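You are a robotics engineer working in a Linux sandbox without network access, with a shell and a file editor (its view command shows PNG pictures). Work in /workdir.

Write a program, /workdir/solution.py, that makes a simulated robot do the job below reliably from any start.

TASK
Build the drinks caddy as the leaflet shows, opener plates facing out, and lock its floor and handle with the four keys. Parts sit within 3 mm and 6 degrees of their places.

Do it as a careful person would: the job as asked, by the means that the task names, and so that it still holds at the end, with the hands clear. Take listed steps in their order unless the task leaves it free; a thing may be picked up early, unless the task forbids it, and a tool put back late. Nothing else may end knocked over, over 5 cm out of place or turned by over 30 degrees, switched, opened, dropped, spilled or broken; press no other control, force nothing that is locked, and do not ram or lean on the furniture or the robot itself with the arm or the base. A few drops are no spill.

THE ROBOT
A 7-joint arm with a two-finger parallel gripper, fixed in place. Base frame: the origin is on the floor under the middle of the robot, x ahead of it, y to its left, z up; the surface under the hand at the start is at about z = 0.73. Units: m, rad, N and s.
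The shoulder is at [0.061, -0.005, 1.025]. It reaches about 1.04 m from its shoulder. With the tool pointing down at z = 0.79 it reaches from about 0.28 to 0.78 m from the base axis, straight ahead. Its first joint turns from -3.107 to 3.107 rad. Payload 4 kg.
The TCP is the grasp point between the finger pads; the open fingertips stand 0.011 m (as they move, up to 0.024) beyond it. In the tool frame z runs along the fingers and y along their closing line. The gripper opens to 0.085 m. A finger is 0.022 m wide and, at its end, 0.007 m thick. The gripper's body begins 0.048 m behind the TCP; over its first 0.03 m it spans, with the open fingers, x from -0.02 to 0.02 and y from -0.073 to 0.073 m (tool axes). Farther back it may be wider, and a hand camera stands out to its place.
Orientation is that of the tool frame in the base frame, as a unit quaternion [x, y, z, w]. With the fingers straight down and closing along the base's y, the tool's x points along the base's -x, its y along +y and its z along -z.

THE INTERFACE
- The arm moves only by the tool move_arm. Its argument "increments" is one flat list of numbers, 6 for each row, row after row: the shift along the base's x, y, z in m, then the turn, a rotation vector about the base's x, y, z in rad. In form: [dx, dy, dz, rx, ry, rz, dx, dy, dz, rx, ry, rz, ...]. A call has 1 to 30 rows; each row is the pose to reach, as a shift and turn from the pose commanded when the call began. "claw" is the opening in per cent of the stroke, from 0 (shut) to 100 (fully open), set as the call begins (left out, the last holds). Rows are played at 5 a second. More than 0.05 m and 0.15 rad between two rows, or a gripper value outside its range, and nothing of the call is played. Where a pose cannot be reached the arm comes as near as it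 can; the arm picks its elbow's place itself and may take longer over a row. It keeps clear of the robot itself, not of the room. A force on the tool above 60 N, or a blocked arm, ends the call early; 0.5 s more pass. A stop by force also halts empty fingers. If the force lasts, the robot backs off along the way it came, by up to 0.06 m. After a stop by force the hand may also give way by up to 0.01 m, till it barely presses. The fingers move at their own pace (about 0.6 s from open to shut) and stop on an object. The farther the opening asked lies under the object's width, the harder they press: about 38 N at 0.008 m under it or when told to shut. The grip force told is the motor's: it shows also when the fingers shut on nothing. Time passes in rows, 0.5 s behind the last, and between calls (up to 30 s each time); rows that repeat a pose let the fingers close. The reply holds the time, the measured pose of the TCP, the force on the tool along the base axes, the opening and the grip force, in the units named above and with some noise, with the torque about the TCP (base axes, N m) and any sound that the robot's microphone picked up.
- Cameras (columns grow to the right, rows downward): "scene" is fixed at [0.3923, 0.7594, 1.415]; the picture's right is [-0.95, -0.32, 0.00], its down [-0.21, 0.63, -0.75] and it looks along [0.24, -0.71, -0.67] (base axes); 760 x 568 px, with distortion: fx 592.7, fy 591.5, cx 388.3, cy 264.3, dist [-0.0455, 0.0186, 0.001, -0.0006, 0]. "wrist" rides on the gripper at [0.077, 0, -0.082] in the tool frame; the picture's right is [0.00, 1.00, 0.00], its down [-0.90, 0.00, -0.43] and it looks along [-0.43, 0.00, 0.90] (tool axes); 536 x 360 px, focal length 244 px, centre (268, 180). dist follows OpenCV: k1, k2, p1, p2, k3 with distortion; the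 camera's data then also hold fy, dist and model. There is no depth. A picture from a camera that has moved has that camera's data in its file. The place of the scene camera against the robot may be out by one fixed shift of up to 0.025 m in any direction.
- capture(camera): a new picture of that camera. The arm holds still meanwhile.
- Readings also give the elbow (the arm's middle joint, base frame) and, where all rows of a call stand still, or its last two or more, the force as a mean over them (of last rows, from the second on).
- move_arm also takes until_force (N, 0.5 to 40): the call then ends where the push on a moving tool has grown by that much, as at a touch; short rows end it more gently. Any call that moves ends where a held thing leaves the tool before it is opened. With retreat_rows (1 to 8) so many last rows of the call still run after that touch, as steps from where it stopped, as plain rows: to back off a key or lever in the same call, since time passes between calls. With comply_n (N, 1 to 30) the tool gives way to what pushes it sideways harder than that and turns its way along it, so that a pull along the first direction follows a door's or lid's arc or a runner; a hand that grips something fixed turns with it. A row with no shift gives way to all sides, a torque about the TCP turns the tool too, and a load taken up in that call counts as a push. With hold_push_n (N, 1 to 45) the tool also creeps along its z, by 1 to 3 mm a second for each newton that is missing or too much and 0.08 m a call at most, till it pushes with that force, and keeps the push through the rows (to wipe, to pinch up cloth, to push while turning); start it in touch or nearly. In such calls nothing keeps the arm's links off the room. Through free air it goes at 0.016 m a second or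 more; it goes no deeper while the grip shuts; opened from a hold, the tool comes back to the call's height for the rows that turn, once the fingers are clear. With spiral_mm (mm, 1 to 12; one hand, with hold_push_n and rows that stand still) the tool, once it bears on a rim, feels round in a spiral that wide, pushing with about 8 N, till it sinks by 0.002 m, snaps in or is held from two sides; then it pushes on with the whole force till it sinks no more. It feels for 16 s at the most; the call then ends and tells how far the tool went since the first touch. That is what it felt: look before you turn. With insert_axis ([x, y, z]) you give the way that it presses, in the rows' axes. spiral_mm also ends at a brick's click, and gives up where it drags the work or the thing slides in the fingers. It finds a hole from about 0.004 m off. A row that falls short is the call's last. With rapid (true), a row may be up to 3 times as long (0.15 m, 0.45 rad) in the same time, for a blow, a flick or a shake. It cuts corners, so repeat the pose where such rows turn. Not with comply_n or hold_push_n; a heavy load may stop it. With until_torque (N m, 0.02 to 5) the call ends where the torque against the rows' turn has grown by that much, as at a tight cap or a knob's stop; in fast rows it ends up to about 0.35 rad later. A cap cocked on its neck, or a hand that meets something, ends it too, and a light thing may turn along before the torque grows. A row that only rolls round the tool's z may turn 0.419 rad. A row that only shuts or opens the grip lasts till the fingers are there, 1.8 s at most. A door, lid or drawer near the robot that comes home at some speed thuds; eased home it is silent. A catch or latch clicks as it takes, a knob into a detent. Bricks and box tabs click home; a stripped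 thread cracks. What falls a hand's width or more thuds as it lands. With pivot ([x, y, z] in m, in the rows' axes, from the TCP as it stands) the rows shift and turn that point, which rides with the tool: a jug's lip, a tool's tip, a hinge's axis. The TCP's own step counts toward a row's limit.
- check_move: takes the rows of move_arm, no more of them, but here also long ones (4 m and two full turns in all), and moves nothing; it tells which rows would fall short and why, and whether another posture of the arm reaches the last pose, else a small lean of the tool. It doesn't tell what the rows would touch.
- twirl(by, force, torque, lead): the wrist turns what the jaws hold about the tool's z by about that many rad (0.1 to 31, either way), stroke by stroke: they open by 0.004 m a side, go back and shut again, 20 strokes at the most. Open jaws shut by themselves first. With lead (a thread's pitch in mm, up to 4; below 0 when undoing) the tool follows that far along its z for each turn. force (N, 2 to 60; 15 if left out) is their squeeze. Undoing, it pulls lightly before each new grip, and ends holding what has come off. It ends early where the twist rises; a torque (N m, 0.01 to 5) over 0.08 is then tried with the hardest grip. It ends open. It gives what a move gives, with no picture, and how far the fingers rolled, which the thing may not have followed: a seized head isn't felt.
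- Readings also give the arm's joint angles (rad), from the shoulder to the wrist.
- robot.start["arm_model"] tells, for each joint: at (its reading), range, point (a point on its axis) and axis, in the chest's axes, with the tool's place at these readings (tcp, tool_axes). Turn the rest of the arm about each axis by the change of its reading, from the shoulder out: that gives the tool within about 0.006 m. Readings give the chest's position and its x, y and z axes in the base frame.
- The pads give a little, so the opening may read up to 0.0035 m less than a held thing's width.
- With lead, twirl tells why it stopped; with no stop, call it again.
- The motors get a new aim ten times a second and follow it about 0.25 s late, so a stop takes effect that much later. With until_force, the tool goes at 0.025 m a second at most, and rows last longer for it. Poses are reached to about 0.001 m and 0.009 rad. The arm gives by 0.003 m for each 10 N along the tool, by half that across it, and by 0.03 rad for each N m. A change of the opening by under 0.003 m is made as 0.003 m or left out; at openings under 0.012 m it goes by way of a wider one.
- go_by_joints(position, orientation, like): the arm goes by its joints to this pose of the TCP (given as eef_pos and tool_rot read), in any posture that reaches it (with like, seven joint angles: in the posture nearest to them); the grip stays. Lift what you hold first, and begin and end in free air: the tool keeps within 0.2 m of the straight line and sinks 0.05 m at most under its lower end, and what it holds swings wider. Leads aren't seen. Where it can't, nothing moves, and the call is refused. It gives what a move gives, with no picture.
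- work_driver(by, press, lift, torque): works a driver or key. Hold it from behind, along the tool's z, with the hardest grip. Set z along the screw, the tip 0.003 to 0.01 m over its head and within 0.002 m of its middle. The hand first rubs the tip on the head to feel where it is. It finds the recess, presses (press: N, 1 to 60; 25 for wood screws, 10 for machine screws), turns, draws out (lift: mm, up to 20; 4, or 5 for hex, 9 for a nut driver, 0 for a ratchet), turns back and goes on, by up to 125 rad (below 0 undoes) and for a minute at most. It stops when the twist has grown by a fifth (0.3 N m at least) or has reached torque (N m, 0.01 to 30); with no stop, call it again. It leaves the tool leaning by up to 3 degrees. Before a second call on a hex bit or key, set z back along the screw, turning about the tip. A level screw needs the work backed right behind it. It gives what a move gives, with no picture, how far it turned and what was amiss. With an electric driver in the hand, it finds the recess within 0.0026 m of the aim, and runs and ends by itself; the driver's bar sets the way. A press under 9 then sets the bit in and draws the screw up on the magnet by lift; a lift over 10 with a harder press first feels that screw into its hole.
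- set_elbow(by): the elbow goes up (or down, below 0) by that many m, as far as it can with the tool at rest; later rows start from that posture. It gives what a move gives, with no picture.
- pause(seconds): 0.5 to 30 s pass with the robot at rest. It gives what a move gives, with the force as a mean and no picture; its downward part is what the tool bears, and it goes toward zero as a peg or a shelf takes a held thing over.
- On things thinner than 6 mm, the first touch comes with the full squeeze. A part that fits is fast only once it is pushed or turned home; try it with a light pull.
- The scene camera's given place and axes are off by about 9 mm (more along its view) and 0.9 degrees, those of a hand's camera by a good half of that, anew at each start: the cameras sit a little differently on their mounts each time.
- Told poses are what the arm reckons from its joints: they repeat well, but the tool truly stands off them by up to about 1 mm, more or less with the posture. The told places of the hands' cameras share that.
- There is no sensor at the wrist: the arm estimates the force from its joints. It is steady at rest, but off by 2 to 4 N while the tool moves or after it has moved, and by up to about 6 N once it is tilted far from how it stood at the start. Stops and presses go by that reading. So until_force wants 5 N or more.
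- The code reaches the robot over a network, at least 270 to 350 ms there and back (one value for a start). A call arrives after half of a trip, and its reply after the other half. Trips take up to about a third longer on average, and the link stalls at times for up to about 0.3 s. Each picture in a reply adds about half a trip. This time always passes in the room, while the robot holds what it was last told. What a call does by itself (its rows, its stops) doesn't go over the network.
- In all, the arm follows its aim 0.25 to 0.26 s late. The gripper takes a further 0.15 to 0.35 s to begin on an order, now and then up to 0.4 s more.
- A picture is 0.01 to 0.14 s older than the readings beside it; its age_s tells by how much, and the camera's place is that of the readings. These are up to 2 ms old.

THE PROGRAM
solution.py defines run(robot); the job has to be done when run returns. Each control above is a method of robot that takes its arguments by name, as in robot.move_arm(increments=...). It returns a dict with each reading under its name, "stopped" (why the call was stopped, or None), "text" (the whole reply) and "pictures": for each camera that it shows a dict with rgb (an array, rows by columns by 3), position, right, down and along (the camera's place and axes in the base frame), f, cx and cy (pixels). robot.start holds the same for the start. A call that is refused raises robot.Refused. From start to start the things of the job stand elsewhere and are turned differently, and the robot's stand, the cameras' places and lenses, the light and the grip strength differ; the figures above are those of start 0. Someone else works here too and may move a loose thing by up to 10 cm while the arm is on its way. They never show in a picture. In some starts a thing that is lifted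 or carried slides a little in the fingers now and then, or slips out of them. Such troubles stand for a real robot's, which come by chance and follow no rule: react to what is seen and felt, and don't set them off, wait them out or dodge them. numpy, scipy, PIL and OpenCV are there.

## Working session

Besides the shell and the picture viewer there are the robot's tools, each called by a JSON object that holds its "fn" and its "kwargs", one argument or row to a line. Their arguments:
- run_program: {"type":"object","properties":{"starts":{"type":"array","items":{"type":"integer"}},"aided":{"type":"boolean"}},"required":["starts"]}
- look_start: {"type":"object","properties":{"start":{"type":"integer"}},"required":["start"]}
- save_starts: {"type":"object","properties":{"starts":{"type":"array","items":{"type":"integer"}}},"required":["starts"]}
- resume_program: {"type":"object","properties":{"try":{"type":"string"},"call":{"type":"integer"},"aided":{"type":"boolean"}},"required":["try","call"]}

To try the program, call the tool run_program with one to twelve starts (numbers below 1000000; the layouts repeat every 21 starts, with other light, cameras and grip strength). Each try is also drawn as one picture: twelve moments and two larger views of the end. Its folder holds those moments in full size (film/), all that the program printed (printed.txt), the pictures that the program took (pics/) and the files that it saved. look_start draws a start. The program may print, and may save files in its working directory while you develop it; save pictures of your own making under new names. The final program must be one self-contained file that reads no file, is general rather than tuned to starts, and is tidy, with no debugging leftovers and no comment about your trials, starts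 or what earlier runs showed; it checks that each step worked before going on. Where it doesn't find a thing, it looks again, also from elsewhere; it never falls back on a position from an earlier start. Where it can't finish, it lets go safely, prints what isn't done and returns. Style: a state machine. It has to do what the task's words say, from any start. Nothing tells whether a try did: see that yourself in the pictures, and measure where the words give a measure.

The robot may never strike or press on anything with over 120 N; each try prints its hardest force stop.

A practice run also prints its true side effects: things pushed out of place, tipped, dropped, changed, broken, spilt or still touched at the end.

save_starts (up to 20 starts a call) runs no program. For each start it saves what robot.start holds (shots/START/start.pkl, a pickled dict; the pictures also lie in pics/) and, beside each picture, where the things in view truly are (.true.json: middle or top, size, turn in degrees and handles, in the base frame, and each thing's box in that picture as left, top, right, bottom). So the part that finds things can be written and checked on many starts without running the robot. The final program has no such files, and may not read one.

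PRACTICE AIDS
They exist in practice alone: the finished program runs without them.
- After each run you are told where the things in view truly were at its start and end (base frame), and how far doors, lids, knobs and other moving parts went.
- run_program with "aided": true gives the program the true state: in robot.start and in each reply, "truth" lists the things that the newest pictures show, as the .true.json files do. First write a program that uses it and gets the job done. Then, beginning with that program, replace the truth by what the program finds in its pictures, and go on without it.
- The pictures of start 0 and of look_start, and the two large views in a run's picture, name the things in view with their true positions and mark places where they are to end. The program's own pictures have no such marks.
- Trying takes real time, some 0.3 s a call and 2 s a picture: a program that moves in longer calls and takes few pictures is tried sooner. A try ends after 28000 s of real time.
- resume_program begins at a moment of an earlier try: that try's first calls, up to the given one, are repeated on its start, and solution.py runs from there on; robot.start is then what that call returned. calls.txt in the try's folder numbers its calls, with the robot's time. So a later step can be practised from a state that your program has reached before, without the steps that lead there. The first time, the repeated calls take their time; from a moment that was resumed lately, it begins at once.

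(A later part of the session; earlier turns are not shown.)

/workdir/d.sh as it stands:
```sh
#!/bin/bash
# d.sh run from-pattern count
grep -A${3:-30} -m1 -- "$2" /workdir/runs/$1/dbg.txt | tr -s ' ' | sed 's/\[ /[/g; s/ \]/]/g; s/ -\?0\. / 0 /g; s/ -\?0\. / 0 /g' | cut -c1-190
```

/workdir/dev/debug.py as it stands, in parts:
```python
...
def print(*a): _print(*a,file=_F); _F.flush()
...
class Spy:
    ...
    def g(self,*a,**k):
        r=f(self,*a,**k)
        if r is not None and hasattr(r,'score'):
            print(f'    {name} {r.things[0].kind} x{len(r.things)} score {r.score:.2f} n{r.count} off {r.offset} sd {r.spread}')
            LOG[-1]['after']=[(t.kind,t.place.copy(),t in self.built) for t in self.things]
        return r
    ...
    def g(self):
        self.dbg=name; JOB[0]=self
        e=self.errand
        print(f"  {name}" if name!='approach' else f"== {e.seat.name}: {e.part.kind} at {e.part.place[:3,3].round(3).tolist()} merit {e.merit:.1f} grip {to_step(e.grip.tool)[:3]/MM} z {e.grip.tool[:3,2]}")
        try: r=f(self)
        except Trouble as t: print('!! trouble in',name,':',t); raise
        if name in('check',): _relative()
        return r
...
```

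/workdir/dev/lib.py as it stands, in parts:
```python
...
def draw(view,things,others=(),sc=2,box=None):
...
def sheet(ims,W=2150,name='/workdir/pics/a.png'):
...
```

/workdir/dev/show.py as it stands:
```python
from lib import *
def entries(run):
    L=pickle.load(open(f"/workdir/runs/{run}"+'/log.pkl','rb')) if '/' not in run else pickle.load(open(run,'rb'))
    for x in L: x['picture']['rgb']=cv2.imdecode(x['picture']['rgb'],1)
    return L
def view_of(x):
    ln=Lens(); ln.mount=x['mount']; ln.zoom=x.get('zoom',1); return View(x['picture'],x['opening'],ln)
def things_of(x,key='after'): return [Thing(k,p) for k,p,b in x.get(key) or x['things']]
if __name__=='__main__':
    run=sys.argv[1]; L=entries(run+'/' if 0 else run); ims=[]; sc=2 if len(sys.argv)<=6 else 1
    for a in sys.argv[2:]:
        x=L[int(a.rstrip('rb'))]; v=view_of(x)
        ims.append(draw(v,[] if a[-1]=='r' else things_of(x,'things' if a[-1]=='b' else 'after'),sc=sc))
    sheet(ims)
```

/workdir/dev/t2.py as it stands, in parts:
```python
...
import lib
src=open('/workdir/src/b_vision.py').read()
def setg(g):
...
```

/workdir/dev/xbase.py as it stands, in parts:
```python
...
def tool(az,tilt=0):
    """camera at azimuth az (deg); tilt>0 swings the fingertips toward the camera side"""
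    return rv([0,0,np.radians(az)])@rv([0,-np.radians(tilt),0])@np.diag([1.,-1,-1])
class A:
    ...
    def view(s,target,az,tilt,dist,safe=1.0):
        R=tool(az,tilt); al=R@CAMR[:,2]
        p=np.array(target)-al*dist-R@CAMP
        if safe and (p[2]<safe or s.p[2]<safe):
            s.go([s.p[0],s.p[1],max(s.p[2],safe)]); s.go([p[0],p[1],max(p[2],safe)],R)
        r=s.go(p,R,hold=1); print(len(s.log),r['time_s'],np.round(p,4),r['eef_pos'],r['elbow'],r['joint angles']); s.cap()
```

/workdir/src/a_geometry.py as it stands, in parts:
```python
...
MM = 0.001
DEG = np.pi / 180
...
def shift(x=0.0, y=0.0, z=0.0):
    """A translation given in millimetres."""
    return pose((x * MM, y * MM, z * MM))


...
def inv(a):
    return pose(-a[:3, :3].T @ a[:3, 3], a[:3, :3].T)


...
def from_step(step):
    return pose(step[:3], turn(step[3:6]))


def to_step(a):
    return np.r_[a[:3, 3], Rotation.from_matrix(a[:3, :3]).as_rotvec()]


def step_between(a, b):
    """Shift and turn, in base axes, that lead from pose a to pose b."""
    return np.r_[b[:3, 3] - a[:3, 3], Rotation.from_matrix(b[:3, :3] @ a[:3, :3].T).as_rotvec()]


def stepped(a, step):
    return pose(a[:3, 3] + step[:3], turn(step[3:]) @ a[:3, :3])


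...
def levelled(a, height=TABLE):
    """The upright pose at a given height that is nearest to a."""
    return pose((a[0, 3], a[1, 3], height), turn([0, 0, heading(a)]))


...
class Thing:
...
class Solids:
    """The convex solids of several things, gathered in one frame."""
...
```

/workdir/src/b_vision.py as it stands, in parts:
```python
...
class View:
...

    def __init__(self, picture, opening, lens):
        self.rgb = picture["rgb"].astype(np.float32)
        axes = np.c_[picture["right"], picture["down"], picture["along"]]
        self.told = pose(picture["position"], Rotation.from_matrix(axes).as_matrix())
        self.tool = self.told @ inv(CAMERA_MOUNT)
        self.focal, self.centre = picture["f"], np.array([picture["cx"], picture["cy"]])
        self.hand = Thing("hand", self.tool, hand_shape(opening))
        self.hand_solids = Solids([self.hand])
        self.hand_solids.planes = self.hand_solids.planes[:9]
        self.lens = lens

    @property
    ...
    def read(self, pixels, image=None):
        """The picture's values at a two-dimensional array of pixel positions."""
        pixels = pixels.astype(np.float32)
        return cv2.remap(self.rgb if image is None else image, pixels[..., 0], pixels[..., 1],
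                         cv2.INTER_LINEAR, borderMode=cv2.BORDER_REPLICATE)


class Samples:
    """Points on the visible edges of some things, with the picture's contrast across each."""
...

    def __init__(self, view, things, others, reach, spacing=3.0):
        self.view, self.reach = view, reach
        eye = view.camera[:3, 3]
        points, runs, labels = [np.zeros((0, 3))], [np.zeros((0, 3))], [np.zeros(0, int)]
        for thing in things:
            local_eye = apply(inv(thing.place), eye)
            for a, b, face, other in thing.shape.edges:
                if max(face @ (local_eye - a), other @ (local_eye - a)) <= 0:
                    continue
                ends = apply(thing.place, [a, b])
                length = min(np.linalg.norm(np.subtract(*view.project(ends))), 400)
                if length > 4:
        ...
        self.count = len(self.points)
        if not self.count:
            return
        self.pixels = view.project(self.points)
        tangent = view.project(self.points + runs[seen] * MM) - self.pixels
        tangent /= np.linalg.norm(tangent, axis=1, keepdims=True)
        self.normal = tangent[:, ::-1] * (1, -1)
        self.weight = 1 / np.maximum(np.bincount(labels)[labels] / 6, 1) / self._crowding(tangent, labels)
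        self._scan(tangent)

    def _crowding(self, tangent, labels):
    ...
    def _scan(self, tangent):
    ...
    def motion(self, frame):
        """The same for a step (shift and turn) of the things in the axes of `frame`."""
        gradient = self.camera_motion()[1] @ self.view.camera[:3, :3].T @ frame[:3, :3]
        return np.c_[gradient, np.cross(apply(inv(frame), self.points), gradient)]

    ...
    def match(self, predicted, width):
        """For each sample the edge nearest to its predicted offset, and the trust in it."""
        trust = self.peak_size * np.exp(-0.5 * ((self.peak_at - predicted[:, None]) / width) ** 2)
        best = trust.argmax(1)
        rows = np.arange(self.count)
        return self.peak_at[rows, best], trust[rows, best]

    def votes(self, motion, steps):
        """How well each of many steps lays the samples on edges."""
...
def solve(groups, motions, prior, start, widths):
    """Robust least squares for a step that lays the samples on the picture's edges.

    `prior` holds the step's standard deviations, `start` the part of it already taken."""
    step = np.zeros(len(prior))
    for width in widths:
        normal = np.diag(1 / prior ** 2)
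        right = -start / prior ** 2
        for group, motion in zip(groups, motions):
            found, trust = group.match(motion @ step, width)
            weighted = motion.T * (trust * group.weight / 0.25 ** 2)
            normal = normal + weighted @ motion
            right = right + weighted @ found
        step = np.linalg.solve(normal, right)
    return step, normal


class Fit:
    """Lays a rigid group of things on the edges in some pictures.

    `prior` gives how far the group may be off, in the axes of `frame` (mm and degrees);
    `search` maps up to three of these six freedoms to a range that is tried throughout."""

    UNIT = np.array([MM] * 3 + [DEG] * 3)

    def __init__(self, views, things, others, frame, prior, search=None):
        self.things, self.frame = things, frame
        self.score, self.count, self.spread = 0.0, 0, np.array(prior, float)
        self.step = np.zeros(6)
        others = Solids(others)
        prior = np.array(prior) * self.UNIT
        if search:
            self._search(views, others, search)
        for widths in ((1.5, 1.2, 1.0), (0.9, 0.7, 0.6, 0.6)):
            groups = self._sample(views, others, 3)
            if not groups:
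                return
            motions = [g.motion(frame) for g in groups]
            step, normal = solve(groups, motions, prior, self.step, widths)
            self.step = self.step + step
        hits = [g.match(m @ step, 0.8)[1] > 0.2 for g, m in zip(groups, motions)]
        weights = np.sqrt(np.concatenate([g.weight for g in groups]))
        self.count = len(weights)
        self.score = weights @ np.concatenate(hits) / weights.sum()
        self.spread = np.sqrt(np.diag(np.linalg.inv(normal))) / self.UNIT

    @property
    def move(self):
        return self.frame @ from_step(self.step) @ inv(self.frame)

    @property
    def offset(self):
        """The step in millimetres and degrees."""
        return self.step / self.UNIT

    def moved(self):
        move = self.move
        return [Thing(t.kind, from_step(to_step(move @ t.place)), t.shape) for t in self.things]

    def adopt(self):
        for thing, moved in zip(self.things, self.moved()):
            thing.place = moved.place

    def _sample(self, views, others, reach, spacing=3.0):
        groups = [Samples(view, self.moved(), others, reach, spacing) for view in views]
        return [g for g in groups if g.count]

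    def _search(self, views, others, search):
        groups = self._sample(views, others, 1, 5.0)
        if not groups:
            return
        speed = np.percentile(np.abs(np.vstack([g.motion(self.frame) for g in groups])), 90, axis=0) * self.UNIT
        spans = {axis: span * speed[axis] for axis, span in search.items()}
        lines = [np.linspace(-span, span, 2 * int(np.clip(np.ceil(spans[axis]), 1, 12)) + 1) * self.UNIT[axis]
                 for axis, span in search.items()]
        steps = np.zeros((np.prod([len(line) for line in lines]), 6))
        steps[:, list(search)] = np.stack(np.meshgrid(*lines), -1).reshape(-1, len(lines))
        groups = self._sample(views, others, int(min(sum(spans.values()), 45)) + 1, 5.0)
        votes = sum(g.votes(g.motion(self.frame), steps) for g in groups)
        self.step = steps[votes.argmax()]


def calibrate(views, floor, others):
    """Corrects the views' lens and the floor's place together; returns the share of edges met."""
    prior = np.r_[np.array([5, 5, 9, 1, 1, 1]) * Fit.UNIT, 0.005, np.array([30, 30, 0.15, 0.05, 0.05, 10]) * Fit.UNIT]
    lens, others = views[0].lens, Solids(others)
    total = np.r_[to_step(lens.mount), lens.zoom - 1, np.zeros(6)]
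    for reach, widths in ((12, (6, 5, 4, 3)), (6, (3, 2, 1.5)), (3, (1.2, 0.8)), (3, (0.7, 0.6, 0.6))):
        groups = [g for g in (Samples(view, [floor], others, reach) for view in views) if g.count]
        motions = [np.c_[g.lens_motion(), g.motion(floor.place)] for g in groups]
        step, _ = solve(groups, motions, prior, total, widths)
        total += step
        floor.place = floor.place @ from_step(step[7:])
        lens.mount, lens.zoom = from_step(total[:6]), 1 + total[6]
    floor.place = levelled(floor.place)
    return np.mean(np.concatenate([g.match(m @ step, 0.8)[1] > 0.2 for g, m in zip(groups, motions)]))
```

View /workdir/pics/a.png

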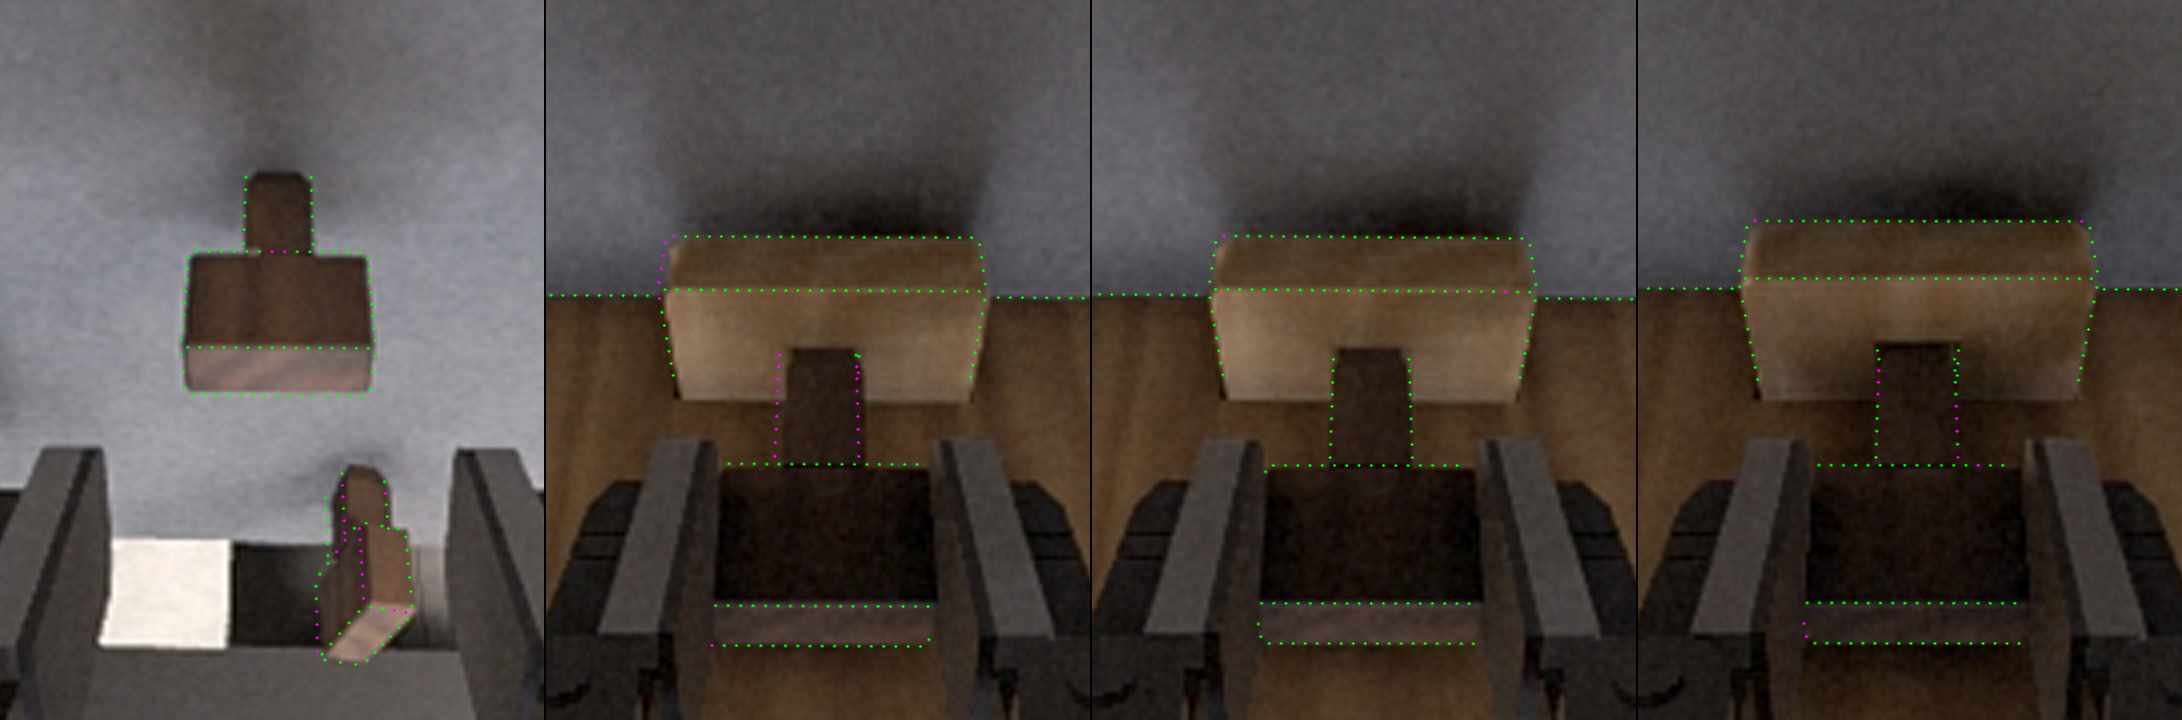

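```bash
cd /workdir/dev; ../d.sh 016_start35 "== far side" 40 | grep -E "picture|slid|refit|insert|u15|short" | head -16; cat > t1.py <<'E'
from show import *
ims=[]
for r in ('016_start35','016_start37'):
    L=entries(r)
    k=[i for i,x in enumerate(L) if x['state']=='align' and 'side' in x['seat']][1]
    x=L[k]; v=view_of(x); ims.append(draw(v,things_of(x),sc=2))
    ims.append(draw(v,[],sc=4,box=(200,40,336,220)))
    ims.append(draw(v,things_of(x),sc=4,box=(200,40,336,220)))
sheet(ims,2200)
E
python t1.py
```

```text
 [115] picture 27
 refit side x1 score 1.00 n157 off [0.23 -1.43 -0.28 0.02 0 0.34] sd [0.05 0.07 0.12 0.03 0.03 0.04]
 [123] picture 28
 slid? 0.98 1.0 [-0.92 0.06 0.7 0.04 -1.3 0.02]
 refit_hold side x1 score 0.98 n140 off [-0.12 0.1 -0.07 -0.07 0.14 0.04] sd [0.04 0.03 0.06 0.07 0.04 0.03]
 refit floor x5 score 0.82 n604 off [-0.85 -1.08 0.09 -0.02 -0.16 -0.07] sd [0.04 0.05 0.07 0.02 0.01 0.02]
 [126] picture 29
 slid? 1.0 1.0 [0.06 0.07 -0.23 -0.22 0.16 0.01]
 refit_hold side x1 score 1.00 n141 off [0.01 0.07 -0.09 -0.21 0.09 0.01] sd [0.04 0.02 0.06 0.06 0.04 0.03]
 refit floor x5 score 0.90 n584 off [0.35 -0.29 -0.38 -0.02 -0.25 -0.04] sd [0.04 0.05 0.06 0.02 0.01 0.02]
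 insert
 [128] 234s move 25 [0. 0 -82. 0 0 0.] u15 -> [0.6211, 0.2351, 0.8672] R[1.1 -0.5 0.5] F[-1.0, -1.1, 0.5] T[0.2, -0.12, 0.18] w8.0 el1.29 stopped in row 17: the force on the tool changed by 
 short 37.1
!! retry the far side stops 37 mm short
 [130] picture 30
 slid? 0.45 0.55 [2.35 0 -5.75 -0.01 5.63 -0.09]
```

View /workdir/pics/a.png

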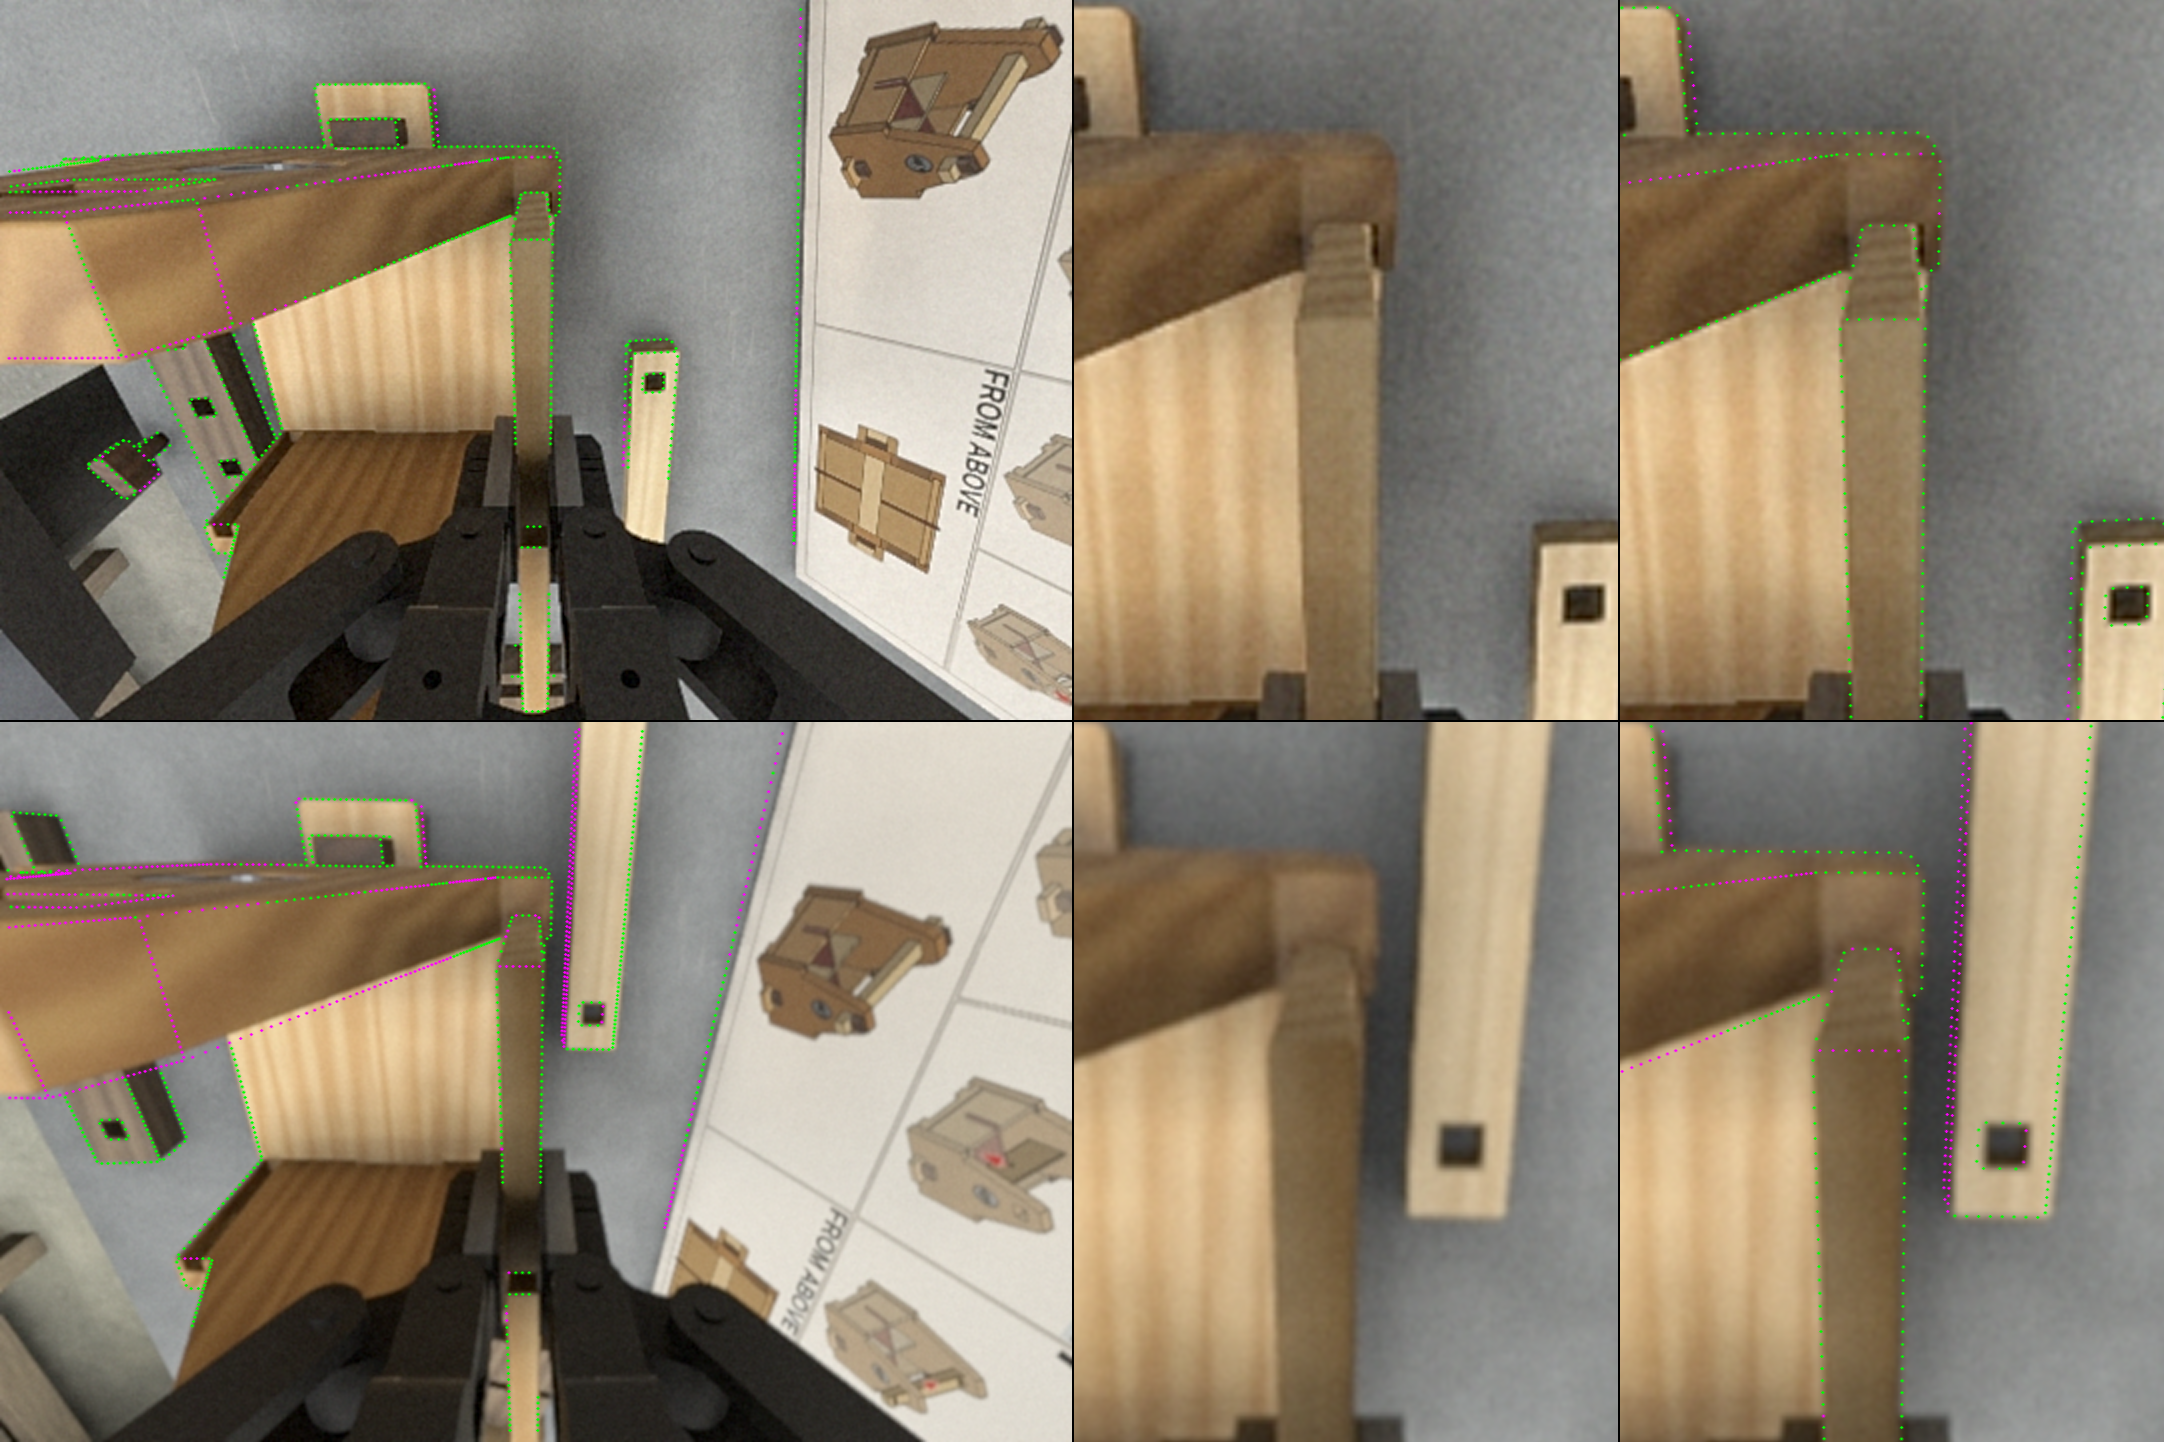

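```bash
cd /workdir; cp -r src src_old1; python - <<'E'
s=open('src/b_vision.py').read()
s=s.replace('''    def __init__(self, view, things, others, reach, spacing=3.0):
        self.view, self.reach = view, reach
''','''    def __init__(self, view, things, others, reach, spacing=3.0):
        self.view, self.reach = view, reach
        play = (0.3 if len(things) > 1 else 0.1) * MM
''')
s=s.replace('''        self._scan(tangent)
''','''        self.play = play * view.focal / np.linalg.norm(self.points - eye, axis=1)
        self._scan(tangent)
''')
s=s.replace("        trust = self.peak_size * np.exp(-0.5 * ((self.peak_at - predicted[:, None]) / width) ** 2)",
"        trust = self.peak_size * np.exp(-0.5 * (self.peak_at - predicted[:, None]) ** 2 / (width ** 2 + self.play[:, None] ** 2))")
s=s.replace("(trust * group.weight / 0.25 ** 2)","(trust * group.weight / (0.25 ** 2 + 4 * group.play ** 2))")
s=s.replace('''    def __init__(self, picture, opening, lens):''','''    def __init__(self, picture, opening, lens, held=()):''')
s=s.replace('''        self.lens = lens
''','''        self.lens, self.held = lens, Solids([Thing(kind, self.tool @ hold) for kind, hold in held])
''') if False else s.replace('''    def __init__(self, picture, opening, lens, held=()):''','''    def __init__(self, picture, opening, lens):''')
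a=s.index("class Fit:"); b=s.index("def calibrate(")
s=s[:a]+'''class Fit:
    """Lays a rigid group of things on the edges in some pictures, beginning from the step `seed`.

    `prior` gives how far the group may be off, in the axes of `frame` (mm and degrees);
    `search` maps up to three of these six freedoms to a range that is tried throughout."""

    UNIT = np.array([MM] * 3 + [DEG] * 3)

    def __init__(self, views, things, others, frame, prior, search=None, seed=(0,) * 6):
        self.views, self.things, self.others, self.frame = views, things, others, frame
        self.score, self.count, self.move = 0.0, 0, np.eye(4)
        self._advance(np.array(seed) * self.UNIT)
        if search:
            self._search(search)
        taken = np.zeros(6)
        for widths in ((1.5, 1.2, 1.0), (0.9, 0.7, 0.6, 0.6)):
            groups = self._sample(3)
            if not groups:
                return
            motions = [g.motion(self.move @ frame) for g in groups]
            step = solve(groups, motions, np.array(prior) * self.UNIT, taken, widths)
            taken += step
            self._advance(step)
        hits = [g.match(m @ step, 0.8)[1] > 0.2 for g, m in zip(groups, motions)]
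        weights = np.sqrt(np.concatenate([g.weight for g in groups]))
        self.count = len(weights)
        self.score = weights @ np.concatenate(hits) / (weights.sum() + 1)

    @property
    def offset(self):
        """The whole step in millimetres and degrees."""
        return to_step(inv(self.frame) @ self.move @ self.frame) / self.UNIT

    def moved(self):
        return [Thing(t.kind, from_step(to_step(self.move @ t.place)), t.shape) for t in self.things]

    def adopt(self):
        """Moves things that stand on the table to their new places, at the heights they had."""
        for thing, moved in zip(self.things, self.moved()):
            step = step_between(thing.place, moved.place) * (1, 1, 0, 0, 0, 1)
            thing.place = from_step(to_step(stepped(thing.place, step)))

    def _advance(self, step):
        self.move = self.move @ self.frame @ from_step(step) @ inv(self.frame)

    def _sample(self, reach, spacing=3.0):
        groups = [Samples(view, self.moved(), self.others, reach, spacing) for view in self.views]
        return [g for g in groups if g.count]

    def _search(self, search):
        groups, frame = self._sample(1, 5.0), self.move @ self.frame
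        if not groups:
            return
        speed = np.percentile(np.abs(np.vstack([g.motion(frame) for g in groups])), 90, axis=0) * self.UNIT
        spans = {axis: span * speed[axis] for axis, span in search.items()}
        lines = [np.linspace(-span, span, 2 * int(np.clip(np.ceil(spans[axis]), 1, 12)) + 1) * self.UNIT[axis]
                 for axis, span in search.items()]
        steps = np.zeros((np.prod([len(line) for line in lines]), 6))
        steps[:, list(search)] = np.stack(np.meshgrid(*lines), -1).reshape(-1, len(lines))
        groups = self._sample(int(min(sum(spans.values()), 45)) + 1, 5.0)
        self._advance(steps[sum(g.votes(g.motion(frame), steps) for g in groups).argmax()])


def fit_on_table(views, things, others, seeds=((0,) * 6,)):
    """The best fit of things that can only have slid and turned on the table."""
    frame, others = levelled(things[0].place), Solids(others)
    prior = [4, 4, 0.1 if things[0].kind == "key" else 0.5, 0.03, 0.03, 3]
    fits = [Fit(views, things, others, frame, prior, search, seed) for seed in seeds for search in (None, {0: 6, 1: 6, 5: 4})]
    return max(fits, key=lambda fit: fit.score - 0.04 * (fit is not fits[0]))


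'''+s[b:]
s=s.replace("    return step, normal\n","    return step\n").replace("step, _ = solve(","step = solve(")
s+='''

def centre_fingers(views):
    """Shifts the lens sideways so that the fingers are seen where they are."""
    fits = [Fit([view], [view.hand], None, view.tool, [0.01, 3, 0.01, 0.01, 0.01, 0.01], {1: 3}) for view in views]
    views[0].lens.mount = shift(-np.median([fit.offset[1] for fit in fits])) @ views[0].lens.mount
'''
open('src/b_vision.py','w').write(s)
E
cd dev; cat > t4.py <<'E'
from show import *
for r in ('016_start22','016_start25','016_start35','016_start37','015_start1','015_start14','015_start16','015_start4'):
    L=entries(r); V=[view_of(dict(x,mount=L[9]['mount'],zoom=L[9].get('zoom',1))) for x in L]
    f=lambda v:Fit([v],[v.hand],None,v.tool,[0.01,3,.01,.01,.01,.01],{1:3})
    o=[f(v) for v in V[:9]]; p=[f(v) for v,x in zip(V,L) if x['state']=='approach']
    h=[]
    for v,x in zip(V,L):
        if x['state'] in('stand_end','align') and x['hold'] is not None and len(h)<6:
            T=things_of(x,'things'); t=T[x['part']]; H=x['hold'].copy(); t.place=v.tool@H
            ff=Fit([v],[t],Solids([u for u in T if u is not t]),v.tool,[.1,2,.1,.05,.05,.05],{1:2}); h.append((t.kind[0],round(float((inv(v.tool)@ff.moved()[0].place)[1,3]/MM),1)))
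    print(r,np.array([a.offset[1] for a in o]),np.array([a.offset[1] for a in p]),h)
E
python t4.py
```

```text
016_start22 [0.48 0.48 0.56 0.46 0.49 0.29 0.4  0.52 0.55] [0.42 0.4 ] [('e', 0.5)]
016_start25 [2.43 1.56 2.53 0.04 2.1  2.54 2.01 0.04 2.41] [0.66 0.88 0.73] [('e', 0.7), ('e', 0.5), ('k', 0.7), ('k', 0.2), ('k', 0.8), ('k', 0.3)]
016_start35 [0.22 0.16 0.21 0.14 0.22 0.35 0.04 0.22 0.26] [0.19 0.18 0.17 0.18 0.17] [('e', 0.2), ('e', -0.0), ('k', 0.4), ('k', 0.3), ('k', 0.4), ('k', 0.3)]
016_start37 [0.59 0.91 1.03 0.93 0.25 0.09 0.4  0.87 0.85] [0.58 0.57 0.5  0.62 0.61 0.62] [('e', 0.8), ('e', 0.7), ('k', 0.3), ('k', 0.2), ('k', 0.5), ('k', 0.4)]
015_start1 [1.12 1.12 1.09 1.07 1.11 1.05 1.11 1.09 1.09] [1.08 1.12 1.1  1.05] [('e', 1.3), ('e', 1.0), ('k', 1.4), ('k', 1.5), ('k', 1.4), ('k', 1.3)]
015_start14 [0.58 0.52 0.53 0.53 0.63 0.57 0.57 0.58 0.54] [0.57 0.56 0.58 0.66] [('e', 0.8), ('e', 0.5), ('k', 0.7), ('k', 0.7), ('k', 0.7), ('k', 0.5)]
015_start16 [0.63 0.64 0.64 0.62 0.66 0.6  0.62 0.65 0.64] [0.61 0.59 0.61 0.59] [('e', 0.5), ('e', 0.6), ('k', 0.7), ('k', 0.8), ('k', 0.7), ('k', 0.8)]
015_start4 [0.26 0.28 0.36 0.19 0.22 0.19 0.25 0.33 0.18] [0.33 0.33 0.18] [('e', 0.2), ('e', 0.1), ('k', 0.3), ('k', 0.8), ('k', 0.7), ('k', -0.0)]
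```

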